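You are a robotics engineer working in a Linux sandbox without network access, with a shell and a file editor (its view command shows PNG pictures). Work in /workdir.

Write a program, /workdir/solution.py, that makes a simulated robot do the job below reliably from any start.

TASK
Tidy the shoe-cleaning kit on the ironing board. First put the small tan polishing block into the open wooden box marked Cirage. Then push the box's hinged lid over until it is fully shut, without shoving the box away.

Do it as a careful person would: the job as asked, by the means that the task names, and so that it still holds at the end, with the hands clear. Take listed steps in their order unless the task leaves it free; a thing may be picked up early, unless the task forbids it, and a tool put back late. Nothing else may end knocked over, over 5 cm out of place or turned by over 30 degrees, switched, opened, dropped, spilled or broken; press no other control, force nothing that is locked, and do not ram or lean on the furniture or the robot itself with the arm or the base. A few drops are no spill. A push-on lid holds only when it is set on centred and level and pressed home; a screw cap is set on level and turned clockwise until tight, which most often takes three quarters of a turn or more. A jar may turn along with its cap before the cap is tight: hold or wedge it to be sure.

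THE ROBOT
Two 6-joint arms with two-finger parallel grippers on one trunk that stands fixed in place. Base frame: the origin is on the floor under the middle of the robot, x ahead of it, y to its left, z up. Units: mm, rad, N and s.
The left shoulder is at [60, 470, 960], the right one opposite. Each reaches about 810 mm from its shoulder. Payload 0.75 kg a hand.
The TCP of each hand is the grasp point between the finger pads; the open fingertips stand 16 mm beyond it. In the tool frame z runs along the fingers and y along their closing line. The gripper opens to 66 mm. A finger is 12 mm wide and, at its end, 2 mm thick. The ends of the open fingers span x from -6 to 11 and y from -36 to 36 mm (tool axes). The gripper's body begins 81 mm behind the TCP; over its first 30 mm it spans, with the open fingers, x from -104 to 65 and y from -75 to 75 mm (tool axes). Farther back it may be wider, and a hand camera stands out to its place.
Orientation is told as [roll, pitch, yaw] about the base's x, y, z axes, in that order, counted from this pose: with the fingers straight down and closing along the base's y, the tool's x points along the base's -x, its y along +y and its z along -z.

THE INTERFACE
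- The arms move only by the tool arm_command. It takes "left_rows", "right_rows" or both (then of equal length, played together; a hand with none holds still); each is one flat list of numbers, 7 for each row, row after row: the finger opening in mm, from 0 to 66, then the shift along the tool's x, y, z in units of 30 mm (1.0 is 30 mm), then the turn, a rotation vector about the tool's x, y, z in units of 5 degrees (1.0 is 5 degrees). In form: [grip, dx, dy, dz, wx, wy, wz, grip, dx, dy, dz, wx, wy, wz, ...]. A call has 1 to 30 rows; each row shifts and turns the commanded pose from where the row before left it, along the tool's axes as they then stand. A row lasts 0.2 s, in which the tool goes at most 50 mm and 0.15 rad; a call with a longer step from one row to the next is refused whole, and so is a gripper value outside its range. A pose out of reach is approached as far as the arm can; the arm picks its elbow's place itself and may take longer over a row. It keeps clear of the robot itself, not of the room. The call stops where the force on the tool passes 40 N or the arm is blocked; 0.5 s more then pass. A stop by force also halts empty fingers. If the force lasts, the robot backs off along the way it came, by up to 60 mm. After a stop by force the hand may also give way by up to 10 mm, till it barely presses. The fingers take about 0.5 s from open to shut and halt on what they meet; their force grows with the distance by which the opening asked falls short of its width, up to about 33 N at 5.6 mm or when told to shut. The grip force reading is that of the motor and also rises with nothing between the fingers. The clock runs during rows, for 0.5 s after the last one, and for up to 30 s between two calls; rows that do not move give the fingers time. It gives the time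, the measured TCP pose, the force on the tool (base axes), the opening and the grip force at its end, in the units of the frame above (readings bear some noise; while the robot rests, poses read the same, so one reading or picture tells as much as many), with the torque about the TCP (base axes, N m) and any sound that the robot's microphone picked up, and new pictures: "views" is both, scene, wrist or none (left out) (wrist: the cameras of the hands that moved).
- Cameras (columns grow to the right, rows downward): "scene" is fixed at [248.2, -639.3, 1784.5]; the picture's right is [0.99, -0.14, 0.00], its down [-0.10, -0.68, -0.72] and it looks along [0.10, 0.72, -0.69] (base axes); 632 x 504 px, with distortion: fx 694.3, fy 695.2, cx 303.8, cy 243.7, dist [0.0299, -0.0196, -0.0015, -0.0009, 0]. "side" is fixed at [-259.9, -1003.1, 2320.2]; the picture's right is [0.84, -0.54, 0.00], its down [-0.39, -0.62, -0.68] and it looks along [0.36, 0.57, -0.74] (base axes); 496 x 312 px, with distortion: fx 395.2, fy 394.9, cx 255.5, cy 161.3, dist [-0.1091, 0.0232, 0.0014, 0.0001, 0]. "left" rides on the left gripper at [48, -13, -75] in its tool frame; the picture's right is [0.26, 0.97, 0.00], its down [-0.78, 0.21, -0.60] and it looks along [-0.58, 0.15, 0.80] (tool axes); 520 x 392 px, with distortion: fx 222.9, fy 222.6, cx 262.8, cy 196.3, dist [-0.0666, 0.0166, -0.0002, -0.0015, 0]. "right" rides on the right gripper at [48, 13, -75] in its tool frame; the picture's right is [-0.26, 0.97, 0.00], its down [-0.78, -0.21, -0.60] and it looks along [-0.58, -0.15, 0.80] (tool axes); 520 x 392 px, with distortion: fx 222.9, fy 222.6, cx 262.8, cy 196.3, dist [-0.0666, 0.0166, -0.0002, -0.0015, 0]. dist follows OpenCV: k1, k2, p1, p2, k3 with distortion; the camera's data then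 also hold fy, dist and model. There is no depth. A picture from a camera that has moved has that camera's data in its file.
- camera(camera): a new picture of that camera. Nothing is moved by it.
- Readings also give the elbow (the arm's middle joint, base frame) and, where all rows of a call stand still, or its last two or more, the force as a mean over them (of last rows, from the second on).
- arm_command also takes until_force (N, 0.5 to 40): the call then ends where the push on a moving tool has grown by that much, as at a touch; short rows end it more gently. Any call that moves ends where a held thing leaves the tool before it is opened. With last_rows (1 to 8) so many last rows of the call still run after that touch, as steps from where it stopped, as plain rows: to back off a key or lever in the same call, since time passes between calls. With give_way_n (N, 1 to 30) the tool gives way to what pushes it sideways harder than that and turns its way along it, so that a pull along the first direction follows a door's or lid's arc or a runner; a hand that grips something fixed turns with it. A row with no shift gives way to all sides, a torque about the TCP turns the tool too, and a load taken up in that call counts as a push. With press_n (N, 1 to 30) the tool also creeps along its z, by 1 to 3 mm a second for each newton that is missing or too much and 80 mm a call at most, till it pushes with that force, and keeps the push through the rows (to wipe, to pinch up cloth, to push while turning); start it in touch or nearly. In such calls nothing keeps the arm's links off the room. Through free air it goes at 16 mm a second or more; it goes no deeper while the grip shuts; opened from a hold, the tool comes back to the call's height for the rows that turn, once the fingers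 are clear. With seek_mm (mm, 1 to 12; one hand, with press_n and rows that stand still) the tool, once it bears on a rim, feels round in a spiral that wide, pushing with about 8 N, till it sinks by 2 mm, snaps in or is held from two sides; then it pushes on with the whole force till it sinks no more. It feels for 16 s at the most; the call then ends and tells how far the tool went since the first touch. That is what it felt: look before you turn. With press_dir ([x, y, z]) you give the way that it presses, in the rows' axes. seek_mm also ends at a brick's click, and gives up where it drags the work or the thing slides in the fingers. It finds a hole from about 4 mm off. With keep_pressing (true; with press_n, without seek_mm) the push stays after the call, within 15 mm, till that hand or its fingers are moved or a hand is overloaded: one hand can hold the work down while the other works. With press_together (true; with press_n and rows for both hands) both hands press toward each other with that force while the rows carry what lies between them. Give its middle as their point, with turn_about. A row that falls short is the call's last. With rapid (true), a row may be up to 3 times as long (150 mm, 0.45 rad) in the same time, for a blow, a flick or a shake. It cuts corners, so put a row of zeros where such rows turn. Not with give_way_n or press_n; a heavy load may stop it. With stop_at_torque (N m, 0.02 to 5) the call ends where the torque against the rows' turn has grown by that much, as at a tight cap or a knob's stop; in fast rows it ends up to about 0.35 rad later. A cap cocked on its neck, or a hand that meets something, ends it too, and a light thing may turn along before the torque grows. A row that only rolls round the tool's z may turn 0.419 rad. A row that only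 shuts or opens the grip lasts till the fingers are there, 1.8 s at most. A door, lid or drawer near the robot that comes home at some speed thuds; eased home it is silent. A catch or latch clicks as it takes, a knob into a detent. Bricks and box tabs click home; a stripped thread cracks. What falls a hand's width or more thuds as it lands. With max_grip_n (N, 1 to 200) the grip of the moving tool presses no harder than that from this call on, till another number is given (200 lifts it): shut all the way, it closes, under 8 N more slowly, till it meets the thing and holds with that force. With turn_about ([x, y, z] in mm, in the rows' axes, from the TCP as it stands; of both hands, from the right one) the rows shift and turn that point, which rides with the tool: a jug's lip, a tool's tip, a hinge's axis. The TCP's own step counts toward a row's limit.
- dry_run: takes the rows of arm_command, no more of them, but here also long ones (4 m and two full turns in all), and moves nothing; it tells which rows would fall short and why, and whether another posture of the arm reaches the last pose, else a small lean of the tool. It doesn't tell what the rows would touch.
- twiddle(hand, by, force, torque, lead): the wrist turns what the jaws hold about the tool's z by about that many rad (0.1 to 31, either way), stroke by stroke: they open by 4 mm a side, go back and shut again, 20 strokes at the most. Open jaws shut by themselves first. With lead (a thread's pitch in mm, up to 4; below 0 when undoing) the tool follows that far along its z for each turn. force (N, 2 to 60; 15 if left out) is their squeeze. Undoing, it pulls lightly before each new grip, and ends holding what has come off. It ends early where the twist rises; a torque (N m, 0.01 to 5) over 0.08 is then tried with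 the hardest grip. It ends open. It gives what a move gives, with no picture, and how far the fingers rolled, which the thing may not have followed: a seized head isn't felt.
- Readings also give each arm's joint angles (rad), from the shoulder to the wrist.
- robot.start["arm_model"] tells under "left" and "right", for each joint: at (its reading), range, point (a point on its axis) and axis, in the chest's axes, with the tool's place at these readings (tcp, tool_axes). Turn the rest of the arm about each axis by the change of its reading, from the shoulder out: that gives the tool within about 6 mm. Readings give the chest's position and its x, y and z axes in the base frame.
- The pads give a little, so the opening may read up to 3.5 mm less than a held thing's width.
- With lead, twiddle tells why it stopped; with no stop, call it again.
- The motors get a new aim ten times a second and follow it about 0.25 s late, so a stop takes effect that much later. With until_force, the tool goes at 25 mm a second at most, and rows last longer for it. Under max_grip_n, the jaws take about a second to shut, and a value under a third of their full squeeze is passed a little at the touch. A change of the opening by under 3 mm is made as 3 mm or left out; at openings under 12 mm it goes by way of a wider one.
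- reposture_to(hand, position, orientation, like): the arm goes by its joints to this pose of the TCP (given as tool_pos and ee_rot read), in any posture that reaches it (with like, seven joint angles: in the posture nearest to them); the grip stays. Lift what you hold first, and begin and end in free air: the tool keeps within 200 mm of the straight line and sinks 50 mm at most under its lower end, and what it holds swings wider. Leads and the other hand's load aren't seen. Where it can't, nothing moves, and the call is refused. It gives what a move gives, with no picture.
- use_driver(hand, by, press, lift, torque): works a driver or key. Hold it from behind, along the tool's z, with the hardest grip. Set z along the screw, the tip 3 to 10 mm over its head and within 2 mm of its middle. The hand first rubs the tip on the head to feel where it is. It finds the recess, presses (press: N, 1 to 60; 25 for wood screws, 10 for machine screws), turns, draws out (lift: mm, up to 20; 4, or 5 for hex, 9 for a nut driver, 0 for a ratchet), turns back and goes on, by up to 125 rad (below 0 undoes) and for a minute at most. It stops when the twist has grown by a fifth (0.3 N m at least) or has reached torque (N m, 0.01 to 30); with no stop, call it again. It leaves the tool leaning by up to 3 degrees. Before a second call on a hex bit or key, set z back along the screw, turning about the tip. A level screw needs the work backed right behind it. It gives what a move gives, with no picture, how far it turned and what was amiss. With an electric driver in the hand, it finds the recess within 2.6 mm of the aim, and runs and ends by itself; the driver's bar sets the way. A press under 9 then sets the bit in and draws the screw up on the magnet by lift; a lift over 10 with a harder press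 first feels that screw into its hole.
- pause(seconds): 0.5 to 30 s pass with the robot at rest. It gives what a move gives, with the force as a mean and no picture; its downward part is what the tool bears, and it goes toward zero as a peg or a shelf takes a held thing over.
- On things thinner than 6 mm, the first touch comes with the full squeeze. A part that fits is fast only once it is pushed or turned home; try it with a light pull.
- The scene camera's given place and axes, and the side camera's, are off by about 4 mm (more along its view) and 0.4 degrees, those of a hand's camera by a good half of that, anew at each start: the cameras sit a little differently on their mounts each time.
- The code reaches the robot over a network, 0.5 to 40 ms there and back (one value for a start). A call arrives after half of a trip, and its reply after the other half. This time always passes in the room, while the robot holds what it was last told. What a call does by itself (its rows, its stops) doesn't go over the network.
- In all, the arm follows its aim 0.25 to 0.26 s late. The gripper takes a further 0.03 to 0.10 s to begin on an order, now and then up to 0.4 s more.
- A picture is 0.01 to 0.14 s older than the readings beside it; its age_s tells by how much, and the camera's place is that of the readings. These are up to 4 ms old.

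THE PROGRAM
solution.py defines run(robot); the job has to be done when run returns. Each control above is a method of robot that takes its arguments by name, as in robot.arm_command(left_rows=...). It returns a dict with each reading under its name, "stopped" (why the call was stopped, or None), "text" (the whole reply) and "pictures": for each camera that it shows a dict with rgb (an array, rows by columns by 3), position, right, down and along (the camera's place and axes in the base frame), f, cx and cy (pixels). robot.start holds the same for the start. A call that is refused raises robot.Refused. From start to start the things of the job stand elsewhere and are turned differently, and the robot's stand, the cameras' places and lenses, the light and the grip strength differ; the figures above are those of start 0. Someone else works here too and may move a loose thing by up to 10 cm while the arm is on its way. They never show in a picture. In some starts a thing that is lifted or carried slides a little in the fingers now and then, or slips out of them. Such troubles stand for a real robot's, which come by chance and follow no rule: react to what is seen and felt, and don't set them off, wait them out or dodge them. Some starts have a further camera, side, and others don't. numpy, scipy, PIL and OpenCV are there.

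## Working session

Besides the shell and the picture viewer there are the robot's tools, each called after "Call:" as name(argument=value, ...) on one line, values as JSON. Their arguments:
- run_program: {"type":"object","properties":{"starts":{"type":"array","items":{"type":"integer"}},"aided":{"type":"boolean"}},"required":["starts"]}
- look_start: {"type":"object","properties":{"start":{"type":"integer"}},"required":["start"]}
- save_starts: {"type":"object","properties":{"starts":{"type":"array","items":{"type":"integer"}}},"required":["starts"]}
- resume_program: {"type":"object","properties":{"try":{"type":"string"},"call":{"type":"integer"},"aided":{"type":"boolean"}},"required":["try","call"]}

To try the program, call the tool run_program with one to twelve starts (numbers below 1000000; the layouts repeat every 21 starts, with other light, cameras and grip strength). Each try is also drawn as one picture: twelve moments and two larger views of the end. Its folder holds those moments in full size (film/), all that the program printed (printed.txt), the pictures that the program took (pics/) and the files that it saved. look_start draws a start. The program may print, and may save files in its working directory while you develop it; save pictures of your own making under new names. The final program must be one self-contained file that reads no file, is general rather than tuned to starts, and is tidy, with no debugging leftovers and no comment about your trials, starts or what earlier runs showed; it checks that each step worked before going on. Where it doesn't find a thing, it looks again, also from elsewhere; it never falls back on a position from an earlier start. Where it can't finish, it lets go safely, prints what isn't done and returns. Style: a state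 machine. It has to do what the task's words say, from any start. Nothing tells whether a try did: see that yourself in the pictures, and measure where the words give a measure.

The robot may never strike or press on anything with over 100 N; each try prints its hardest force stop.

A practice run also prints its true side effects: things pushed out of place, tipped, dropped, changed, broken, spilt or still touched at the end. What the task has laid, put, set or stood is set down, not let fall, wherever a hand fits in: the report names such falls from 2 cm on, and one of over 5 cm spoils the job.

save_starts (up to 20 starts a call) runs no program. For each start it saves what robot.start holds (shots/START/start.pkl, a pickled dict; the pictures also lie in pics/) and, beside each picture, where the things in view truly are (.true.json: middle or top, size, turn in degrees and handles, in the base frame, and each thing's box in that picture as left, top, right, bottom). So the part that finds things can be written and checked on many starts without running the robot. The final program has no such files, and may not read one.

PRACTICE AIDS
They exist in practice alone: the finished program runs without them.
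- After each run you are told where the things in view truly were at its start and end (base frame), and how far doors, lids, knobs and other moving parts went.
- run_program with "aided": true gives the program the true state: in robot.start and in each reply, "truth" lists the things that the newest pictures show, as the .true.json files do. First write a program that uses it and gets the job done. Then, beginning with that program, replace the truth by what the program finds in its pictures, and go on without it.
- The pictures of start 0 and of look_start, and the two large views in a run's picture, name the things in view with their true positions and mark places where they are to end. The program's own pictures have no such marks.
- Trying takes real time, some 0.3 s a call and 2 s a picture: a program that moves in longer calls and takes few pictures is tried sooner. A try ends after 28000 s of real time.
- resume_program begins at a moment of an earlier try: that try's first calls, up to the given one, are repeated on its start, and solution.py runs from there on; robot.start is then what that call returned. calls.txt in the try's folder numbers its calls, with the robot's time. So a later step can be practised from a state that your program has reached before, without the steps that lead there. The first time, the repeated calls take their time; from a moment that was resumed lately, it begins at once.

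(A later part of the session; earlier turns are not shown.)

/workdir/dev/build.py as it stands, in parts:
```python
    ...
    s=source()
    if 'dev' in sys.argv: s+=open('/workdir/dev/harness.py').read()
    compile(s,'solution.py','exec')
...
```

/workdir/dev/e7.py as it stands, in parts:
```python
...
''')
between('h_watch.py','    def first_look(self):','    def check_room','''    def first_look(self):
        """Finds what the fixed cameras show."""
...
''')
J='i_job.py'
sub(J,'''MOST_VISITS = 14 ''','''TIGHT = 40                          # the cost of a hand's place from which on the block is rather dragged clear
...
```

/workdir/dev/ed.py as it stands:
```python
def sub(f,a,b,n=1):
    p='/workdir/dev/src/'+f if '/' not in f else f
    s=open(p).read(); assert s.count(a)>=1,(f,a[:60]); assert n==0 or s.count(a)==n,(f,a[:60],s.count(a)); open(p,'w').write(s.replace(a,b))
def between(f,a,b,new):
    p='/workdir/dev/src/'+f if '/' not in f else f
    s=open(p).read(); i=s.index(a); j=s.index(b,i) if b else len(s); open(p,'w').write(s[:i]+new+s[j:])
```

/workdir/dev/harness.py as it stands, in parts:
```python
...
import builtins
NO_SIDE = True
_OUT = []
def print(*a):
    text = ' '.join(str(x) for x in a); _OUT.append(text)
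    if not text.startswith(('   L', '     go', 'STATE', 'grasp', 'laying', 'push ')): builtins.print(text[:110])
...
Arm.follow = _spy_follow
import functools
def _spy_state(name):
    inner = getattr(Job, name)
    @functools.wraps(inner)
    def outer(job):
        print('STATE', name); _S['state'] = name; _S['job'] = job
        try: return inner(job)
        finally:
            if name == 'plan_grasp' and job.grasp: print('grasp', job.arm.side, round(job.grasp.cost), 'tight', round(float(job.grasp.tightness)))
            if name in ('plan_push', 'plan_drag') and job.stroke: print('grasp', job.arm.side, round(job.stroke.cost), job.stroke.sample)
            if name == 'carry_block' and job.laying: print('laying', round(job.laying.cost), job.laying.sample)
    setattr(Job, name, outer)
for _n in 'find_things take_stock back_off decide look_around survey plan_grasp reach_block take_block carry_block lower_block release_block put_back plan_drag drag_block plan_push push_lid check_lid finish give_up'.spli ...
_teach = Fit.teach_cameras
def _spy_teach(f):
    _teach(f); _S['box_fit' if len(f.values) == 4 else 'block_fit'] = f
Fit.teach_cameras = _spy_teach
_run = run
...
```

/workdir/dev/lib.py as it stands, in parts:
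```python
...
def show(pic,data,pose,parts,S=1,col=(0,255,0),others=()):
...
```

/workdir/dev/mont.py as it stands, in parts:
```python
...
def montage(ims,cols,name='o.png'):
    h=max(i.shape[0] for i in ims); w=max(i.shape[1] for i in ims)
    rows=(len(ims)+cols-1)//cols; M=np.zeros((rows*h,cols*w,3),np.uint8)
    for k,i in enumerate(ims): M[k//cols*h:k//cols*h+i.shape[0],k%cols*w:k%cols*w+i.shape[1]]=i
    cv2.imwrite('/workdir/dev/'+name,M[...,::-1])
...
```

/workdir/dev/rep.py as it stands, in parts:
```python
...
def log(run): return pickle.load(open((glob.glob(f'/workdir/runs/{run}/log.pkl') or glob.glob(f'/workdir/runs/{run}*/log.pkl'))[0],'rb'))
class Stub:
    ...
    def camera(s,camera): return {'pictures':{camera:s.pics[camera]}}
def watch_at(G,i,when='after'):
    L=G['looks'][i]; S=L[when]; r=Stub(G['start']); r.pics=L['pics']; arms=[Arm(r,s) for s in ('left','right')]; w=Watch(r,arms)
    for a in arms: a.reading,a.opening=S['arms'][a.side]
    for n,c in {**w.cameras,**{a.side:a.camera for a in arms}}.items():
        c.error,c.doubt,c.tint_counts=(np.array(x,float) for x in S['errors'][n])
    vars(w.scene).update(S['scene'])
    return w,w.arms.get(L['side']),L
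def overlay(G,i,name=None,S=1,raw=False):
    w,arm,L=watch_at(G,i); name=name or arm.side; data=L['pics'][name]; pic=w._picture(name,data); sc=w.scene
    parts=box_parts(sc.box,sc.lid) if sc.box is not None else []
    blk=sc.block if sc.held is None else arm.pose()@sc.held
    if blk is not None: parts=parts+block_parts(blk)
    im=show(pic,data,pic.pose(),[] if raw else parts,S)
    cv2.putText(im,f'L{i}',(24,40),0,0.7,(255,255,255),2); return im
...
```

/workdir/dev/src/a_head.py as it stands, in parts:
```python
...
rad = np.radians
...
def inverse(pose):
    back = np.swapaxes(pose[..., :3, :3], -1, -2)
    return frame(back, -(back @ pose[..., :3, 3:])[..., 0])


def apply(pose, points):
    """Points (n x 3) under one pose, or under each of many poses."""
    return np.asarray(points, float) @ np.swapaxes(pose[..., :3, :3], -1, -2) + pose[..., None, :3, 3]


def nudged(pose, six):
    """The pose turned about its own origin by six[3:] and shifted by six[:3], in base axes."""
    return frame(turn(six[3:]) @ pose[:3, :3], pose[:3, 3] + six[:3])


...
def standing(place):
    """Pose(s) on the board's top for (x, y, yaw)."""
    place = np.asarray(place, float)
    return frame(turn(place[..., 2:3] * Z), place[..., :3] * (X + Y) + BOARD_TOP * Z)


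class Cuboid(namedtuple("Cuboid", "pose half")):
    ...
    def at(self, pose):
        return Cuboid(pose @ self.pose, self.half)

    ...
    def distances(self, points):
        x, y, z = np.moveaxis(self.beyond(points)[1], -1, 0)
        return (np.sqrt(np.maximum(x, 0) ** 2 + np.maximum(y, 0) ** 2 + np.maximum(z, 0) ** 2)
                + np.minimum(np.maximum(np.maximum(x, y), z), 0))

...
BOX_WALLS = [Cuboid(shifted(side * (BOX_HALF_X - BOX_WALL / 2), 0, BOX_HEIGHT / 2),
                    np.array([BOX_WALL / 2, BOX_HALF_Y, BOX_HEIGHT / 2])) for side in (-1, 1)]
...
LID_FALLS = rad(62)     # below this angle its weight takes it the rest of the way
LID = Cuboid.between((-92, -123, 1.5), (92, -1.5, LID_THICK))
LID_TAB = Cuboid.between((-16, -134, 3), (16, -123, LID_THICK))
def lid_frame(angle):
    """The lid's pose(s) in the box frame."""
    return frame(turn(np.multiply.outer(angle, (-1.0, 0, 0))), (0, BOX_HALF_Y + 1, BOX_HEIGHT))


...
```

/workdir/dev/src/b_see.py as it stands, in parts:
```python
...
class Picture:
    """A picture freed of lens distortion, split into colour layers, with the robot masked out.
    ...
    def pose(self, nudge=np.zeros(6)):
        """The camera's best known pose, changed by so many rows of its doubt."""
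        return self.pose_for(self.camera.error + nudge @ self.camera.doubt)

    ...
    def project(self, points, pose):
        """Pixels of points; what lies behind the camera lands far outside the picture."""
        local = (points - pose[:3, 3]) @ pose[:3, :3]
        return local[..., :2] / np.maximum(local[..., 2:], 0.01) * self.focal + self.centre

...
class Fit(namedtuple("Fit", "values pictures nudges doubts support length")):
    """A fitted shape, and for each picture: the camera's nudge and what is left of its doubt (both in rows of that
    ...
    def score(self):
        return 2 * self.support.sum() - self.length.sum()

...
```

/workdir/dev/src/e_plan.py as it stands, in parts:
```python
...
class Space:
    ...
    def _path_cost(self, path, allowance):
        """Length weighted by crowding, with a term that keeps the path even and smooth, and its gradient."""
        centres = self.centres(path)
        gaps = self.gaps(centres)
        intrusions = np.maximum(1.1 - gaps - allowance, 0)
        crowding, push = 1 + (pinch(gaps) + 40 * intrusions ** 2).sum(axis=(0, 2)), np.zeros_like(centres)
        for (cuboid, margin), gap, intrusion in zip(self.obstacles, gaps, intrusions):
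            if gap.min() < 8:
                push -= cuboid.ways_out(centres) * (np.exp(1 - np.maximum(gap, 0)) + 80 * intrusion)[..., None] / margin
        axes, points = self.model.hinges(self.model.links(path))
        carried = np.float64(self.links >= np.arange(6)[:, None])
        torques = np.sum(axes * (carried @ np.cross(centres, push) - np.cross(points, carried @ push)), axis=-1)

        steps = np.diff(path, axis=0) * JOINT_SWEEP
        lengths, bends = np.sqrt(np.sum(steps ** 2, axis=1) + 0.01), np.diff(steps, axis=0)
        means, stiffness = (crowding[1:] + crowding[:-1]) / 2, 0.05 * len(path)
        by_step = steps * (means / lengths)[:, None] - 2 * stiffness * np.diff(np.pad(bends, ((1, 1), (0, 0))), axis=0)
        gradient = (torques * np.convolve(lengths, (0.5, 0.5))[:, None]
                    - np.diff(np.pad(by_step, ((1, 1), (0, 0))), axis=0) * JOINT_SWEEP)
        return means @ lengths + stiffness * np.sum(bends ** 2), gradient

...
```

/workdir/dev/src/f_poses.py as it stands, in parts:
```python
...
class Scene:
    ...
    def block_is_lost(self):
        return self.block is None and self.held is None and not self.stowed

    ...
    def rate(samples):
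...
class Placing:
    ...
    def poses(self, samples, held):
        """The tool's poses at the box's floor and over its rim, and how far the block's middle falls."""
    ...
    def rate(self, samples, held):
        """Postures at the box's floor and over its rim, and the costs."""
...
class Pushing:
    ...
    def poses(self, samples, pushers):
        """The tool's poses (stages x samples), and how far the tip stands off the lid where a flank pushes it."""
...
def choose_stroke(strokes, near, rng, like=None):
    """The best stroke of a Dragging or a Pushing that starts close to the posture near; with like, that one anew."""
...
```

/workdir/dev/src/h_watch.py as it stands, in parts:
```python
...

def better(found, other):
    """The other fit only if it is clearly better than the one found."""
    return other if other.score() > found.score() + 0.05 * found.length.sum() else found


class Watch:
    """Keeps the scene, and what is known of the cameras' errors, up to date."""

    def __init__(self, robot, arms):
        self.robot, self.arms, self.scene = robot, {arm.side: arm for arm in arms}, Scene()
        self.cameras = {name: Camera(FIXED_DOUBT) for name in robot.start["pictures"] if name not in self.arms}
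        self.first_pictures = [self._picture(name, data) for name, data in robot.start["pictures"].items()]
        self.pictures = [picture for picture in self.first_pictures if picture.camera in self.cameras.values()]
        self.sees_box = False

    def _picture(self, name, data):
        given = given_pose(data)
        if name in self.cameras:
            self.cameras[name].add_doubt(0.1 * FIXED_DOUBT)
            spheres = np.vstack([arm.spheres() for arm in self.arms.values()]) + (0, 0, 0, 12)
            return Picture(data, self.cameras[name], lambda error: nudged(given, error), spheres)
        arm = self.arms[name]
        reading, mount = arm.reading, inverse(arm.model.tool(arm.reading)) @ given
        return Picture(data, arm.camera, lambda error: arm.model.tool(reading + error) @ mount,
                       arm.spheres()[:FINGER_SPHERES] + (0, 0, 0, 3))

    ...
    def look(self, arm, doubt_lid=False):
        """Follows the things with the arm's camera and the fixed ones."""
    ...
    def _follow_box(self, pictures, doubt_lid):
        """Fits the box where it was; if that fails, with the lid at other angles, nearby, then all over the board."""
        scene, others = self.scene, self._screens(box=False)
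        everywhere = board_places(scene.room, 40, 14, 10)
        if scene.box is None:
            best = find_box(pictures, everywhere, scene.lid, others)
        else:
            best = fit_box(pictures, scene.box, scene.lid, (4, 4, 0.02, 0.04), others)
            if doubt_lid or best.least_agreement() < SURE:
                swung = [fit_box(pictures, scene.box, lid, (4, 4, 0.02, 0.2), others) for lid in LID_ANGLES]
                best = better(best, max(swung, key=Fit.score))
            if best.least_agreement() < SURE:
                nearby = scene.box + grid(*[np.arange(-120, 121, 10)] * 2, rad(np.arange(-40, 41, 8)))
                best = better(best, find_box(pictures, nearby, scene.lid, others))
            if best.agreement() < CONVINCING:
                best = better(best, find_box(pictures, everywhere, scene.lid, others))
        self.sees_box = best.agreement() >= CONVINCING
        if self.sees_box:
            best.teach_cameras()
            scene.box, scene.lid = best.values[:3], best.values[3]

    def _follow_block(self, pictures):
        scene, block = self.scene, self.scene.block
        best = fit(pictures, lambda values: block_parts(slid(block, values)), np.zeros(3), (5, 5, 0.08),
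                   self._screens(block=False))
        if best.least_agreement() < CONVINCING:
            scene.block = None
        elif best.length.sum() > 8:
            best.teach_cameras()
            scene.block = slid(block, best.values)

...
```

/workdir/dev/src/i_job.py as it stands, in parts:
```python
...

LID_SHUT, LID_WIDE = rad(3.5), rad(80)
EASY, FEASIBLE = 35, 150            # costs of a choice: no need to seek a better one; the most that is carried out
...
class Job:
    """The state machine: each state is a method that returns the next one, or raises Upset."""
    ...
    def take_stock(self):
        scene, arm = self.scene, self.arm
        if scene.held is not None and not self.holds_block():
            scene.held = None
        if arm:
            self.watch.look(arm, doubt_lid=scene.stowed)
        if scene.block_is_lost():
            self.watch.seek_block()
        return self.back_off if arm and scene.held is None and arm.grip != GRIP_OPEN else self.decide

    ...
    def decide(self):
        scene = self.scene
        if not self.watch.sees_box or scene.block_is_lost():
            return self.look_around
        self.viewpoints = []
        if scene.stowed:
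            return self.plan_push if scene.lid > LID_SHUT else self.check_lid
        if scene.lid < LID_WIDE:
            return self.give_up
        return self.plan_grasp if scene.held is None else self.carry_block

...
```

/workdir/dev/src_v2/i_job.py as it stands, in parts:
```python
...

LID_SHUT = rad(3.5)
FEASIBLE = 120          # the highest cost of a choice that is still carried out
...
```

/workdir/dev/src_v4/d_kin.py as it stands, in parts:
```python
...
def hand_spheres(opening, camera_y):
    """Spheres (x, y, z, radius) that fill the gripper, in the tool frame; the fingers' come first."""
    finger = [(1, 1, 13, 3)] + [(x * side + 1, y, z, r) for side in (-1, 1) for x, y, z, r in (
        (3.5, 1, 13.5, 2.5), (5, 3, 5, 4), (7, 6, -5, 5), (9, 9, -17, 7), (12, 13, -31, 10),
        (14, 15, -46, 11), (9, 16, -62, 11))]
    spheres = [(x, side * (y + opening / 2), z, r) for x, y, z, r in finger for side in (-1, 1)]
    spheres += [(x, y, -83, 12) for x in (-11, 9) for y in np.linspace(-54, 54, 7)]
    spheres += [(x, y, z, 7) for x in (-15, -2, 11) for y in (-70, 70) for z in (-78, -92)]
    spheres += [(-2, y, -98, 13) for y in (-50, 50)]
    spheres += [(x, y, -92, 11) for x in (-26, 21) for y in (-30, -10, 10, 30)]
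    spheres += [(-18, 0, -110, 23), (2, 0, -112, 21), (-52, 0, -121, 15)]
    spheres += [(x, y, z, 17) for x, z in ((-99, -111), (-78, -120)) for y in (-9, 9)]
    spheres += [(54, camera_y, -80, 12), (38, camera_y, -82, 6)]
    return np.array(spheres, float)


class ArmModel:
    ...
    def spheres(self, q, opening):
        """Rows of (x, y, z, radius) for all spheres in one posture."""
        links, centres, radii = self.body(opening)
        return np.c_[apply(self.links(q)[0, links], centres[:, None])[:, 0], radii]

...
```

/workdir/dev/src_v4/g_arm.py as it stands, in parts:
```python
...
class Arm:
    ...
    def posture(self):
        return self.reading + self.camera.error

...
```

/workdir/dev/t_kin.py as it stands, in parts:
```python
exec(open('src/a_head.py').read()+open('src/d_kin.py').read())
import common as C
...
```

View /workdir/dev/o.png

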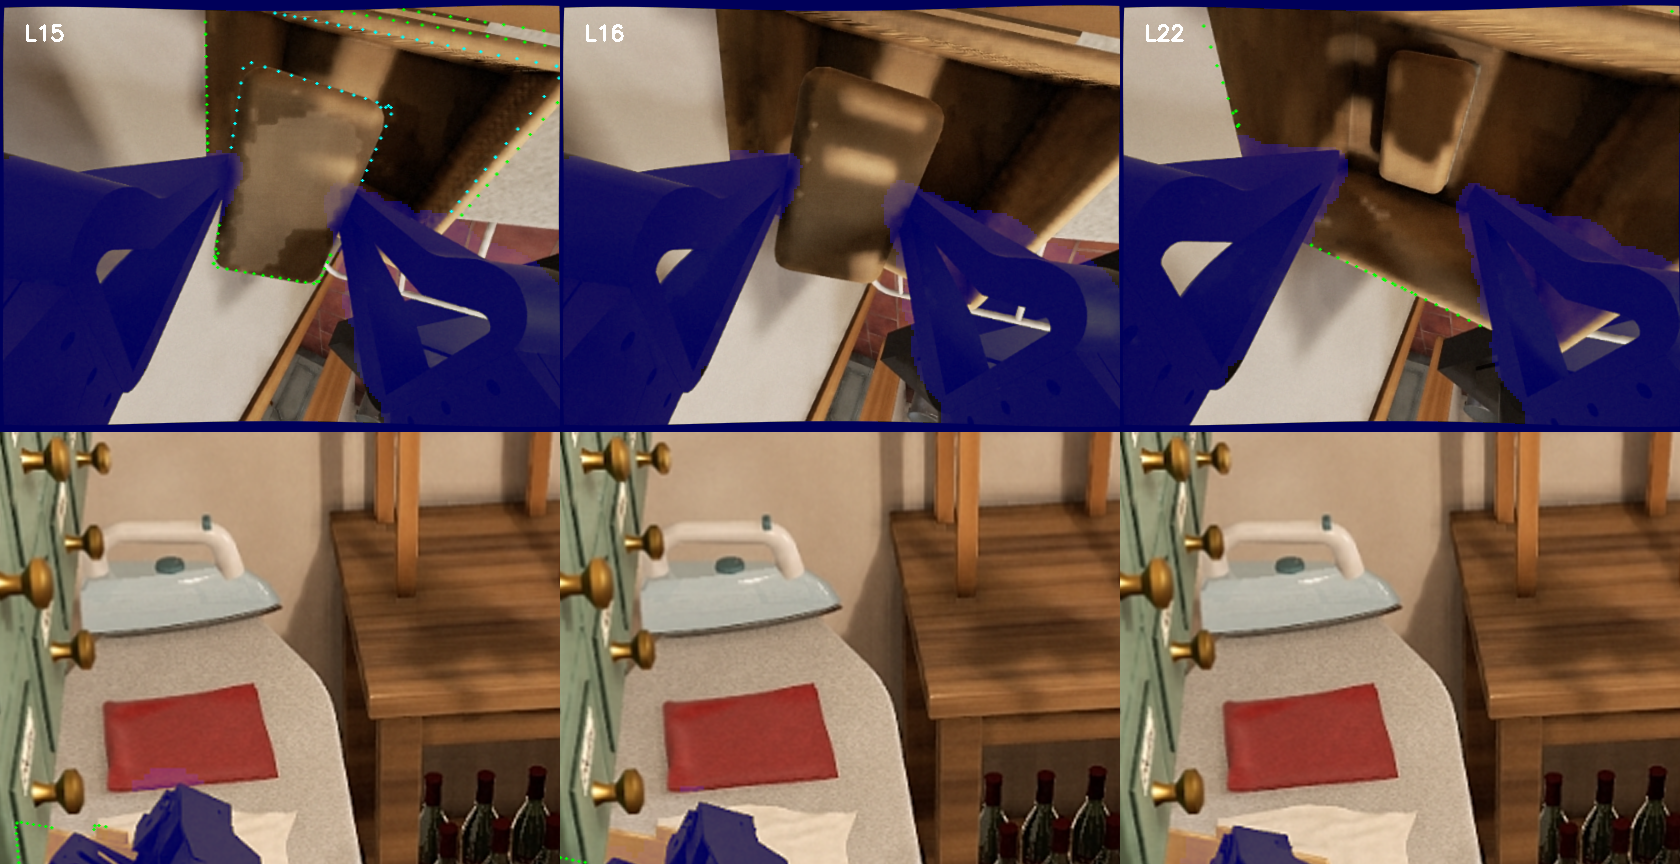

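```bash
cd /workdir/dev; cat > t_x.py <<'EOF'
from rep import *
G=log('012_start209')
for i in range(16,24):
    w,arm,L=watch_at(G,i); sc=w.scene; sp=arm.spheres()
    lid=LID.at(standing(sc.box)@lid_frame(sc.lid)); tab=LID_TAB.at(standing(sc.box)@lid_frame(sc.lid))
    g=np.minimum(lid.distances(sp[:,:3]),tab.distances(sp[:,:3]))-sp[:,3]; k=np.argsort(g)[:3]
    gw=np.min([c.at(standing(sc.box)).distances(sp[:,:3]) for c in BOX_WALLS],axis=0)-sp[:,3]; kw=gw.argmin()
    b=L['truth']['shoe polish box']
    print(i,'lid %.0f'%np.degrees(sc.lid),[(int(j),round(g[j],1),apply(inverse(arm.pose()),sp[j:j+1,:3])[0].round().tolist(),apply(inverse(standing(sc.box)@lid_frame(sc.lid)),sp[j:j+1,:3])[0].round().tolist()) for j in k[:2]],'wall',int(kw),round(gw[kw],1),b['centre'],b['yaw'],arm.reading.round(2)[[2,4]])
montage([overlay(G,19),overlay(G,19,'scene',2)[300:732,300:860],overlay(G,20,'scene',2)[300:732,300:860]],3)
EOF
OMP_NUM_THREADS=1 python t_x.py | sed 's/np.float64//g'
```

```text
16 lid 101 [(25, (38.0), [13.0, 37.0, -31.0], [63.0, -88.0, -46.0]), (23, (40.0), [10.0, 33.0, -17.0], [53.0, -77.0, -45.0])] wall 3 61.2 [475.0, -17.0, 929.0] 117.0 [0.8 1.2]
17 lid 101 [(54, (30.0), [11.0, 70.0, -78.0], [87.0, -95.0, -36.0]), (25, (31.2), [13.0, 37.0, -31.0], [37.0, -68.0, -40.0])] wall 17 43.6 [475.0, -17.0, 929.0] 117.0 [0.6 1.3]
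18 lid 101 [(54, (24.3), [11.0, 70.0, -78.0], [82.0, -66.0, -30.0]), (25, (26.6), [13.0, 37.0, -31.0], [35.0, -34.0, -35.0])] wall 19 25.9 [475.0, -17.0, 929.0] 117.0 [0.5 1.4]
19 lid 101 [(54, (16.0), [11.0, 70.0, -78.0], [82.0, -37.0, -21.0]), (25, (18.2), [13.0, 37.0, -31.0], [38.0, -0.0, -27.0])] wall 25 9.8 [475.0, -17.0, 929.0] 117.0 [0.5 1.4]
20 lid 107 [(54, (12.8), [11.0, 70.0, -78.0], [83.0, -11.0, -18.0]), (55, (17.3), [11.0, 70.0, -92.0], [87.0, -24.0, -23.0])] wall 46 5.9 [474.0, -17.0, 931.0] 118.0 [0.6 1.4]
21 lid 107 [(54, (12.5), [11.0, 70.0, -78.0], [83.0, -8.0, -18.0]), (55, (17.1), [11.0, 70.0, -92.0], [87.0, -20.0, -23.0])] wall 46 2.8 [474.0, -16.0, 930.0] 118.0 [0.5 1.4]
22 lid 105 [(25, (35.5), [13.0, 44.0, -31.0], [39.0, -19.0, -44.0]), (27, (36.9), [15.0, 46.0, -46.0], [46.0, -32.0, -46.0])] wall 4 28.9 [471.0, -13.0, 929.0] 120.0 [0.6 1.4]
23 lid 105 [(17, (38.2), [5.0, 32.0, 14.0], [29.0, -47.0, -39.0]), (19, (39.1), [6.0, 34.0, 5.0], [35.0, -53.0, -42.0])] wall 3 53.9 [471.0, -13.0, 929.0] 120.0 [0.8 1.2]
```

View /workdir/dev/o.png

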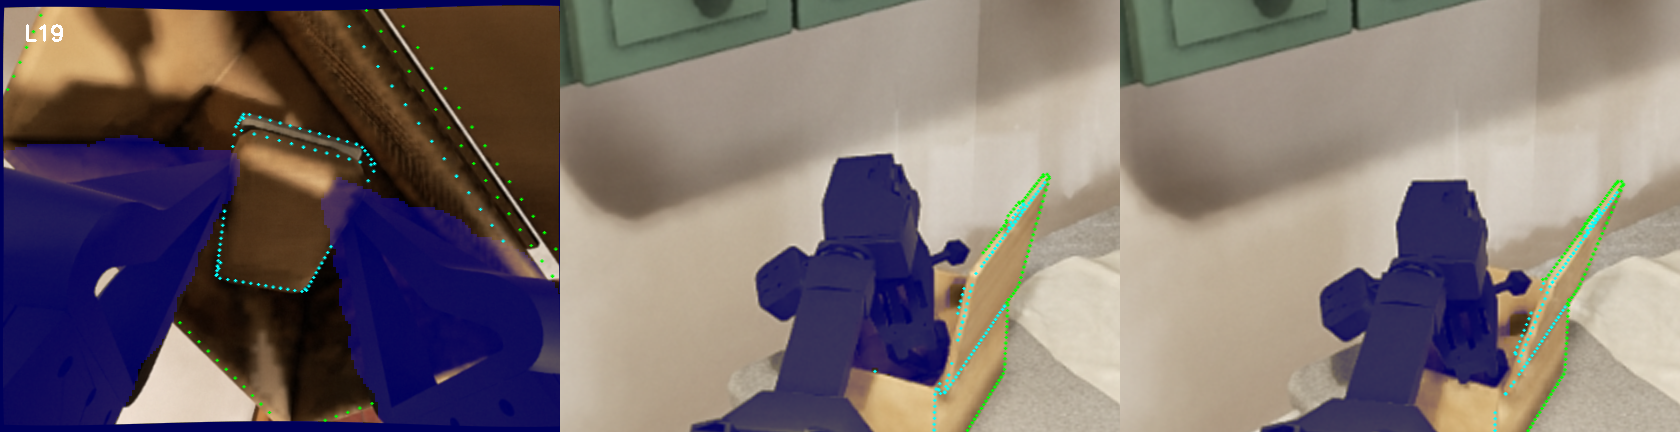

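```bash
cd /workdir/dev; cat > t_x.py <<'EOF'
from rep import *
G=log('012_start209')
w,arm,L=watch_at(G,19); sc=w.scene; B=inverse(standing(sc.box))
t0=[l for l in range(len(G['moves'])) if 144<G['moves'][l][1]['t']<179]
for l in t0:
    kw,d=G['moves'][l]; q=np.array(d['left_joint angles'])[arm.model.joints]; arm.reading=q; sp=arm.spheres()
    lid=LID.at(standing(sc.box)@lid_frame(rad(100.3))); g=lid.distances(sp[:,:3])-sp[:,3]
    gw=np.min([c.at(standing(sc.box)).distances(sp[:,:3]) for c in BOX_WALLS],axis=0)-sp[:,3]
    rows=np.array(kw['left_rows']).reshape(-1,7); P=B@arm.pose()
    print('t %.1f rows %d sum'%(d['t'],len(rows)),(rows[:,1:4].sum(0)*30).round(1),(rows[:,4:].sum(0)*5).round(1),'tcp',P[:3,3].round(1),'lid %.1f wall %.1f'%(g.min(),gw.min()),'F',d['left_force'],q.round(3), d['left_grip_width'])
EOF
OMP_NUM_THREADS=1 python t_x.py | sed 's/np.float64//g'; grep -A12 'STATE lower_block' /workdir/runs/012_start209/dev.txt | grep 'go '
```

```text
t 147.4 rows 5 sum [-10.1  -4.8  52.3] [-1.7 -8.1  3.3] tcp [ -1.7   6.6 158.9] lid 30.5 wall 45.9 F [-23.2, 22.8, -10.5] [0.8 0.8 0.6 0.3 1.3 1.8] 48.9
t 150.0 rows 6 sum [-14.6  12.5  32.6] [-3.5 -5.2  0. ] tcp [ -2.4   4.8 120.4] lid 23.9 wall 25.9 F [-21.9, 24.1, -10.3] [0.8 0.8 0.5 0.2 1.4 1.9] 48.9
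t 153.0 rows 8 sum [-15.   17.1  34.7] [-4.4 -4.7 -0.2] tcp [ 2.9  6.1 86. ] lid 16.2 wall 11.1 F [0.9, -0.6, 4.7] [0.8 0.9 0.5 0.2 1.4 1.9] 48.9
t 153.9 rows 2 sum [-0.4 -0.1  2.6] [ 0.1 -0.   0.1] tcp [ 3.4  6.3 82.4] lid 15.6 wall 9.8 F [3.5, -3.4, 4.8] [0.8 0.9 0.5 0.2 1.4 1.9] 48.9
t 158.4 rows 7 sum [-13.8  13.7  28.3] [-3.3 -4.7 -0.4] tcp [10.7  4.7 56.3] lid 11.3 wall 7.1 F [12.3, -10.7, 12.5] [0.8 0.9 0.5 0.1 1.4 1.9] 48.9
t 159.7 rows 4 sum [ 0.7 -2.1 -0.9] [ 0.5 -0.2 -0.1] tcp [ 9.6  5.2 56. ] lid 10.5 wall 6.4 F [7.9, -6.0, 12.5] [0.8 0.9 0.5 0.1 1.4 1.9] 48.9
t 161.4 rows 6 sum [  3.1  -5.7 -21.1] [ 2.2  0.7 -0.2] tcp [ 9.8  5.  55.3] lid 9.2 wall 5.9 F [24.5, -25.4, 8.0] [0.8 0.9 0.6 0.1 1.4 1.9] 48.9
t 165.5 rows 5 sum [-5.1  7.1 24. ] [-2.5 -1.  -0.7] tcp [10.2  4.9 53.9] lid 9.1 wall 5.5 F [-15.4, 19.6, 1.4] [0.8 0.9 0.5 0.1 1.4 1.9] 48.9
t 166.6 rows 3 sum [0.5 2.  2.5] [-0.6  0.1 -0.2] tcp [10.9  4.2 49. ] lid 9.7 wall 2.8 F [2.1, 1.1, 10.4] [0.8 1.  0.5 0.1 1.4 1.9] 48.9
t 171.1 rows 4 sum [0. 0. 0.] [0. 0. 0.] tcp [11.4  4.1 49.5] lid 9.7 wall 3.6 F [3.0, -2.0, 2.4] [0.8 1.  0.5 0.1 1.4 1.9] 61.8
t 175.5 rows 13 sum [ 17.5 -38.  -88. ] [10.1  9.8  2.2] tcp [  1.   -3.8 112.5] lid 31.0 wall 31.5 F [27.0, -28.2, 7.0] [0.8 0.8 0.6 0.2 1.3 1.8] 61.8
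t 177.6 rows 5 sum [ 29.3   4.1 -57.8] [ 0.7 17.4 -7.7] tcp [ 20.1   9.8 175.6] lid 35.9 wall 59.6 F [15.3, -13.2, 1.4] [0.7 0.6 0.8 0.6 1.2 1.8] 61.8
     go 42 mm, 1 calls, short 1.1
     go 46 mm, 1 calls, short 2.0
     go 46 mm, 2 calls, short 1.4
     go 40 mm, 3 calls, short 7.5
     go 10 mm, 2 calls, short 2.3
     go 84 mm, 1 calls, short 6.8
```

```bash
cd /workdir/dev; cat > t_x.py <<'EOF'
from rep import *
G=log('012_start209'); ims=[]
for i,circ in ((19,0),(20,0),(20,1)):
    w,arm,L=watch_at(G,i); sc=w.scene; data=L['pics']['scene']; pic=w._picture('scene',data); pic.seen[:]=1; S=5
    im=show(pic,data,pic.pose(),[],S); im=np.uint8(255*(im/255.)**0.55)
    if circ:
        sp=arm.spheres(); P=pic.pose(); uv=(pic.project(sp[:,:3],P)+.5)*S-.5; dep=(sp[:,:3]-P[:3,3])@P[:3,2]
        for k,((u,v),r) in enumerate(zip(uv,sp[:,3]/dep*pic.focal[0]*S)):
            if k<75: cv2.circle(im,(int(u),int(v)),int(r),(0,255,0),1,cv2.LINE_AA)
    ims.append(im[230*S:350*S,265*S:385*S])
    if circ:
        lid=standing(sc.box)@lid_frame(rad(100.3)); loc=apply(inverse(lid),sp[:,:3]); g=LID.at(lid).distances(sp[:,:3])-sp[:,3]
        for j in np.argsort(g)[:8]: print(j,round(g[j],1),apply(inverse(arm.pose()),sp[j:j+1,:3])[0].round(),loc[j].round())
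        print(inverse(standing(sc.box))@arm.pose()*[10,10,10,1], np.degrees(arm.camera.error))
montage(ims,3)
EOF
OMP_NUM_THREADS=1 python t_x.py
```

```text
54 11.3 [ 11.  70. -78.] [ 83. -13. -17.]
55 14.3 [ 11.  70. -92.] [ 87. -26. -20.]
27 18.1 [ 15.  39. -46.] [ 47.  11. -25.]
43 18.3 [  9.  54. -83.] [ 73. -19. -29.]
73 20.5 [ 54. -12. -80.] [ -4. -40. -31.]
50 21.5 [ -2.  70. -78.] [ 90.  -9. -27.]
29 21.9 [ 10.  40. -62.] [ 55.  -2. -31.]
51 24.6 [ -2.  70. -92.] [ 94. -22. -30.]
[[-5.2  8.1 -2.9  9.7]
 [ 8.3  5.5  0.4  2.6]
 [ 2.  -2.2 -9.6 55. ]
 [ 0.   0.   0.   1. ]] [-1.   0.1 -0.3  1.  -0.  -2.6]
```

View /workdir/dev/o.png

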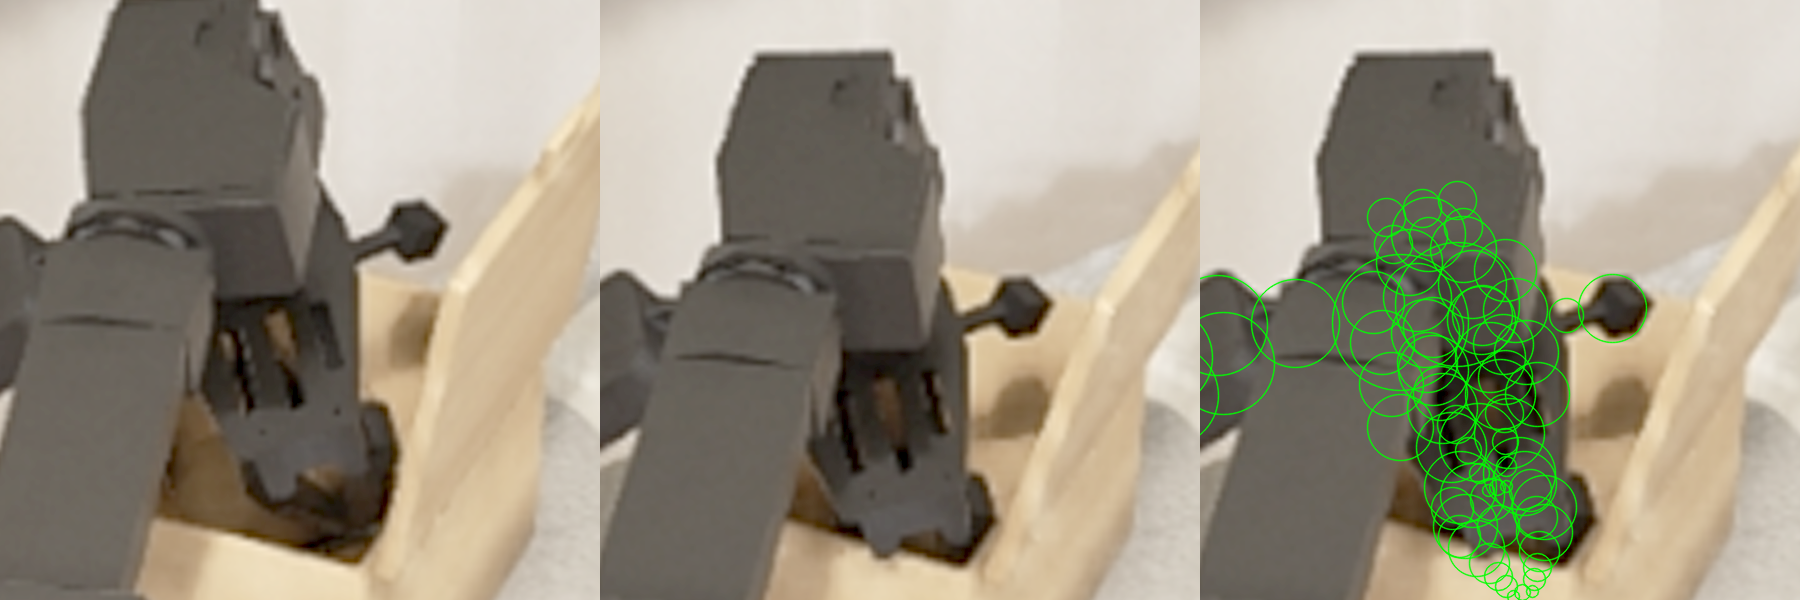

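```bash
cd /workdir/dev; cat > e8.py <<'EOF'
from ed import *
sub('d_kin.py','(14, 15, -46, 11), (9, 16, -62, 11))]','(16, 15, -46, 11), (13, 16, -62, 11))]')
sub('d_kin.py','(12, 13, -31, 10),','(13, 13, -31, 10),')
between('h_watch.py','def better(found, other):','class Watch','')
sub('h_watch.py','''best = better(best, max(swung, key=Fit.score))''','''best = self._better(best, *swung)''')
sub('h_watch.py','''best = better(best, find_box''','''best = self._better(best, find_box''',2)
sub('h_watch.py','''    def _follow_block(self, pictures):''','''    def _better(self, found, *others):
        """Of the other fits of the box, the best if it is possible and clearly better, else the one found."""
        centres, radii = np.split(self._robot_spheres(), [3], axis=1)

        def possible(other):
            lid = LID.at(standing(other.values[:3]) @ lid_frame(other.values[3]))
            clear_of_robot = np.all(lid.distances(centres) > radii[:, 0] - 4)
            return clear_of_robot and other.support.sum() > 0.9 * found.support.sum()

        best = max(filter(possible, others), key=Fit.score, default=found)
        return best if best.score() > found.score() + 0.05 * found.length.sum() else found

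    def _follow_block(self, pictures):''')
sub('h_watch.py','''            spheres = np.vstack([arm.spheres() for arm in self.arms.values()]) + (0, 0, 0, 12)
            return Picture(data, self.cameras[name], lambda error: nudged(given, error), spheres)
''','''            return Picture(data, self.cameras[name], lambda error: nudged(given, error),
                           self._robot_spheres() + (0, 0, 0, 12))
''')
sub('h_watch.py','''    def _picture(self, name, data):''','''    def _robot_spheres(self):
        return np.vstack([arm.spheres() for arm in self.arms.values()])

    def _picture(self, name, data):''')
J='i_job.py'
sub(J,'LID_SHUT, LID_WIDE = rad(3.5), rad(80)','LID_SHUT = rad(3.5)')
sub(J,'self.watch.look(arm, doubt_lid=scene.stowed)','self.watch.look(arm, doubt_lid=scene.stowed or scene.lid < LID_FALLS)')
sub(J,'''        if not self.watch.sees_box or scene.block_is_lost():
            return self.look_around
''','''        shut_too_soon = scene.lid < LID_FALLS and not scene.stowed
        if not self.watch.sees_box or scene.block_is_lost() or shut_too_soon:
            return self.look_around
''')
sub(J,'''        if scene.lid < LID_WIDE:
            return self.give_up
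''','')
H='/workdir/dev/harness.py'
sub(H,'NO_SIDE = True\n','NO_SIDE = True\nSHOVE = True\n')
sub(H,'import functools\n','''import functools
_Dragging, _plan_grasp = Dragging, Job.plan_grasp
class _Shove(Dragging):
    HIGH = (np.pi, 0.95, 0.95, 130, 4)
    def __init__(s, model, scene):
        super().__init__(model, scene); rate = s.open.rate
        s.open.rate = lambda poses: (None, np.broadcast_to(100 - np.minimum(rate(poses)[1].min(axis=(0, 1)), 200) / 2, poses.shape[:-2]))
def plan_grasp(job):
    global Dragging
    Dragging = _Dragging
    if SHOVE and job.arm and not _S.get('shoved'):
        _S['shoved'] = True; Dragging = _Shove
        job.stroke = choose_stroke(_Shove(job.arm.model, job.scene), job.arm.posture(), job.rng); print('shove', round(job.stroke.cost), job.stroke.sample)
        return job.drag_block
    return _plan_grasp(job)
Job.plan_grasp = plan_grasp
''')
EOF
python e8.py; python build.py dev; OMP_NUM_THREADS=1 python fake.py 6 | tail -3
```

```text
10 rows
4 rows
cpu 13 s, sim 0 s, looks 3
```

Call:
run_program(starts=[216,220,230], aided=true)

```text
start 216: the program ran to its end; ended at 158 s after 136 calls; force stops 0; side effects: none; picture: runs/013_start216/film.png
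truly, at the start (base frame, mm): felt polishing block middle [334.0, 128.0, 895.0], turned -38.0 degrees; shoe polish box middle [454.0, 242.0, 929.0], turned 148.0 degrees; shoe polish box lid middle [413.0, 177.0, 1039.0], turned to 100.3 degrees (shut 0.0, open 105.0); corks drawer middle [416.0, 416.0, 1316.0], slid to -0.0 (shut 0.0, open 133.0); string drawer middle [543.0, 289.0, 1316.0], slid to 0.0 (shut 0.0, open 133.0); nuts drawer middle [416.0, 416.0, 1466.0], slid to 0.0 (shut 0.0, open 133.0); soap drawer middle [543.0, 289.0, 1466.0], slid to 0.0 (shut 0.0, open 133.0); pegs drawer middle [670.0, 161.0, 1316.0], slid to 0.0 (shut 0.0, open 133.0)
truly, at the end (base frame, mm): felt polishing block middle [461.0, 238.0, 901.0], turned 69.0 degrees; shoe polish box middle [454.0, 242.0, 929.0], turned 148.0 degrees; shoe polish box lid middle [454.0, 242.0, 983.0], turned to -0.0 degrees (shut 0.0, open 105.0); corks drawer middle [416.0, 416.0, 1316.0], slid to -0.0 (shut 0.0, open 133.0); string drawer middle [543.0, 289.0, 1316.0], slid to 0.0 (shut 0.0, open 133.0); pegs drawer middle [670.0, 161.0, 1316.0], slid to 0.0 (shut 0.0, open 133.0); creased napkin middle [634.0, 5.0, 880.0], its own corners [[460.0, 11.0, 880.0], [612.0, -157.0, 883.0], [786.0, -4.0, 880.0], [636.0, 162.0, 881.0]], 100% lying open; nuts drawer middle [416.0, 416.0, 1466.0], slid to 0.0 (shut 0.0, open 133.0); soap drawer middle [543.0, 289.0, 1466.0], slid to 0.0 (shut 0.0, open 133.0)
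truly, parts that move: shoe polish box lid turns from 0 (shut) to 105 (open) degrees: 100.3 at the start, -0 to 100.4 on the way, -0 at the end; corks drawer slides from 0 (shut) to 133 (open) mm: -0 at the start, -0 to -0 on the way, -0 at the end; string drawer slides from 0 (shut) to 133 (open) mm: 0 at the start, 0 to 0 on the way, 0 at the end; nuts drawer slides from 0 (shut) to 133 (open) mm: 0 at the start, 0 to 0 on the way, 0 at the end; soap drawer slides from 0 (shut) to 133 (open) mm: 0 at the start, 0 to 0 on the way, 0 at the end; pegs drawer slides from 0 (shut) to 133 (open) mm: 0 at the start, 0 to 0 on the way, 0 at the end; lids drawer slides from 0 (shut) to 133 (open) mm: 0 at the start, 0 to 0 on the way, 0 at the end; moulds drawer slides from 0 (shut) to 133 (open) mm: 0 at the start, 0 to 0 on the way, 0 at the end
shove 6 [-1.   0.2 -0.6 30.   0.3]
drag_block: the block is not where it was
   !! call 129 heard thud
The block is in the box and the lid is shut.
cpu 69 s, sim 158 s, looks 46

start 220: the program ran to its end; ended at 201 s after 151 calls; force stops 0; side effects: none; picture: runs/013_start220/film.png
truly, at the start (base frame, mm): felt polishing block middle [437.0, -8.0, 895.0], turned 136.0 degrees; shoe polish box middle [537.0, 187.0, 929.0], turned -69.0 degrees; shoe polish box lid middle [609.0, 214.0, 1039.0], turned to 100.3 degrees (shut 0.0, open 105.0); corks drawer middle [416.0, 345.0, 1316.0], slid to 0.0 (shut 0.0, open 133.0); string drawer middle [543.0, 218.0, 1316.0], slid to 0.0 (shut 0.0, open 133.0); nuts drawer middle [416.0, 345.0, 1466.0], slid to 0.0 (shut 0.0, open 133.0); soap drawer middle [543.0, 218.0, 1466.0], slid to 0.0 (shut 0.0, open 133.0); pegs drawer middle [670.0, 91.0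, 1316.0], slid to 0.0 (shut 0.0, open 133.0)
truly, at the end (base frame, mm): felt polishing block middle [534.0, 189.0, 901.0], turned 27.0 degrees; shoe polish box middle [537.0, 187.0, 929.0], turned -69.0 degrees; shoe polish box lid middle [609.0, 214.0, 1039.0], turned to 100.6 degrees (shut 0.0, open 105.0); corks drawer middle [416.0, 345.0, 1316.0], slid to 0.0 (shut 0.0, open 133.0); string drawer middle [543.0, 218.0, 1316.0], slid to 0.0 (shut 0.0, open 133.0); nuts drawer middle [416.0, 345.0, 1466.0], slid to 0.0 (shut 0.0, open 133.0); soap drawer middle [543.0, 218.0, 1466.0], slid to 0.0 (shut 0.0, open 133.0); pegs drawer middle [670.0, 91.0, 1316.0], slid to 0.0 (shut 0.0, open 133.0)
truly, parts that move: shoe polish box lid turns from 0 (shut) to 105 (open) degrees: 100.3 at the start, 100.3 to 100.6 on the way, 100.6 at the end; corks drawer slides from 0 (shut) to 133 (open) mm: 0 at the start, 0 to 0 on the way, 0 at the end; string drawer slides from 0 (shut) to 133 (open) mm: 0 at the start, 0 to 0 on the way, 0 at the end; nuts drawer slides from 0 (shut) to 133 (open) mm: 0 at the start, 0 to 0 on the way, 0 at the end; soap drawer slides from 0 (shut) to 133 (open) mm: 0 at the start, 0 to 0 on the way, 0 at the end; pegs drawer slides from 0 (shut) to 133 (open) mm: 0 at the start, 0 to 0 on the way, 0 at the end; lids drawer slides from 0 (shut) to 133 (open) mm: 0 at the start, 0 to 0 on the way, 0 at the end; moulds drawer slides from 0 (shut) to 133 (open) mm: 0 at the start, 0 to 0 on the way, 0 at the end
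shove 5 [-0.7  0.1 -0.8 54.9  0.5]
Not done: putting the block into the box and then shutting the lid.
cpu 99 s, sim 201 s, looks 52

start 230: the program ran to its end; ended at 249 s after 128 calls; force stops 0; side effects: none; picture: runs/013_start230/film.png
truly, at the start (base frame, mm): felt polishing block middle [307.0, 27.0, 895.0], turned 108.0 degrees; shoe polish box middle [475.0, -17.0, 929.0], turned 117.0 degrees; shoe polish box lid middle [407.0, -52.0, 1039.0], turned to 100.3 degrees (shut 0.0, open 105.0); napkin middle [448.0, -560.0, 881.0], its own corners [[340.0, -466.0, 880.0], [340.0, -471.0, 881.0], [346.0, -470.0, 882.0], [350.0, -467.0, 883.0]], 26% lying open; lids drawer middle [588.0, -390.0, 1316.0], slid to 0.0 (shut 0.0, open 133.0); radish drawer middle [588.0, -570.0, 1316.0], slid to 0.0 (shut 0.0, open 133.0); creased napkin middle [452.0, -295.0, 880.0], its own corners [[333.0, -168.0, 880.0], [322.0, -394.0, 883.0], [553.0, -408.0, 880.0], [565.0, -185.0, 881.0]], 100% lying open; ironing board middle [447.0, -399.0, 439.0], turned -90.0 degrees; back kitchen light switch middle [700.0, 460.0, 1193.0], turned to 22.0 degrees (shut -22.0, open 22.0); pegs drawer middle [588.0, -210.0, 1316.0], slid to 0.0 (shut 0.0, open 133.0); bay drawer middle [588.0, -390.0, 1466.0], slid to 0.0 (shut 0.0, open 133.0); leek drawer middle [588.0, -750.0, 1316.0], slid to 0.0 (shut 0.0, open 133.0); thyme drawer middle [588.0, -570.0, 1466.0], slid to 0.0 (shut 0.0, open 133.0)
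truly, at the end (base frame, mm): felt polishing block middle [471.0, -18.0, 901.0], turned 47.0 degrees; shoe polish box middle [474.0, -16.0, 929.0], turned 118.0 degrees; shoe polish box lid middle [475.0, -15.0, 983.0], turned to -0.0 degrees (shut 0.0, open 105.0); napkin middle [448.0, -560.0, 881.0], its own corners [[340.0, -466.0, 880.0], [340.0, -471.0, 881.0], [346.0, -470.0, 882.0], [350.0, -467.0, 883.0]], 26% lying open; string drawer middle [588.0, -30.0, 1316.0], slid to 0.0 (shut 0.0, open 133.0); corks drawer middle [588.0, 150.0, 1316.0], slid to 0.0 (shut 0.0, open 133.0); lids drawer middle [588.0, -390.0, 1316.0], slid to 0.0 (shut 0.0, open 133.0); radish drawer middle [588.0, -570.0, 1316.0], slid to 0.0 (shut 0.0, open 133.0); creased napkin middle [452.0, -295.0, 880.0], its own corners [[333.0, -168.0, 880.0], [322.0, -394.0, 883.0], [553.0, -408.0, 880.0], [565.0, -185.0, 881.0]], 100% lying open; ironing board middle [447.0, -399.0, 439.0], turned -90.0 degrees; pegs drawer middle [588.0, -210.0, 1316.0], slid to 0.0 (shut 0.0, open 133.0); bay drawer middle [588.0, -390.0, 1466.0], slid to 0.0 (shut 0.0, open 133.0); leek drawer middle [588.0, -750.0, 1316.0], slid to 0.0 (shut 0.0, open 133.0); thyme drawer middle [588.0, -570.0, 1466.0], slid to 0.0 (shut 0.0, open 133.0); soap drawer middle [588.0, -30.0, 1466.0], slid to 0.0 (shut 0.0, open 133.0); nuts drawer middle [588.0, 150.0, 1466.0], slid to 0.0 (shut 0.0, open 133.0)
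truly, parts that move: shoe polish box lid turns from 0 (shut) to 105 (open) degrees: 100.3 at the start, -0 to 101.7 on the way, -0 at the end; lids drawer slides from 0 (shut) to 133 (open) mm: 0 at the start, 0 to 0 on the way, 0 at the end; radish drawer slides from 0 (shut) to 133 (open) mm: 0 at the start, 0 to 0 on the way, 0 at the end; back kitchen light switch turns from -22 (shut) to 22 (open) degrees: 22 at the start, 22 to 22 on the way, 22 at the end; pegs drawer slides from 0 (shut) to 133 (open) mm: 0 at the start, 0 to 0 on the way, 0 at the end; bay drawer slides from 0 (shut) to 133 (open) mm: 0 at the start, 0 to 0 on the way, 0 at the end; leek drawer slides from 0 (shut) to 133 (open) mm: 0 at the start, 0 to 0 on the way, 0 at the end; thyme drawer slides from 0 (shut) to 133 (open) mm: 0 at the start, 0 to 0 on the way, 0 at the end
shove 5 [-2.4 -0.1 -0.6 30.  -0. ]
   !! call 121 heard thud
The block is in the box and the lid is shut.
cpu 157 s, sim 248 s, looks 42
```

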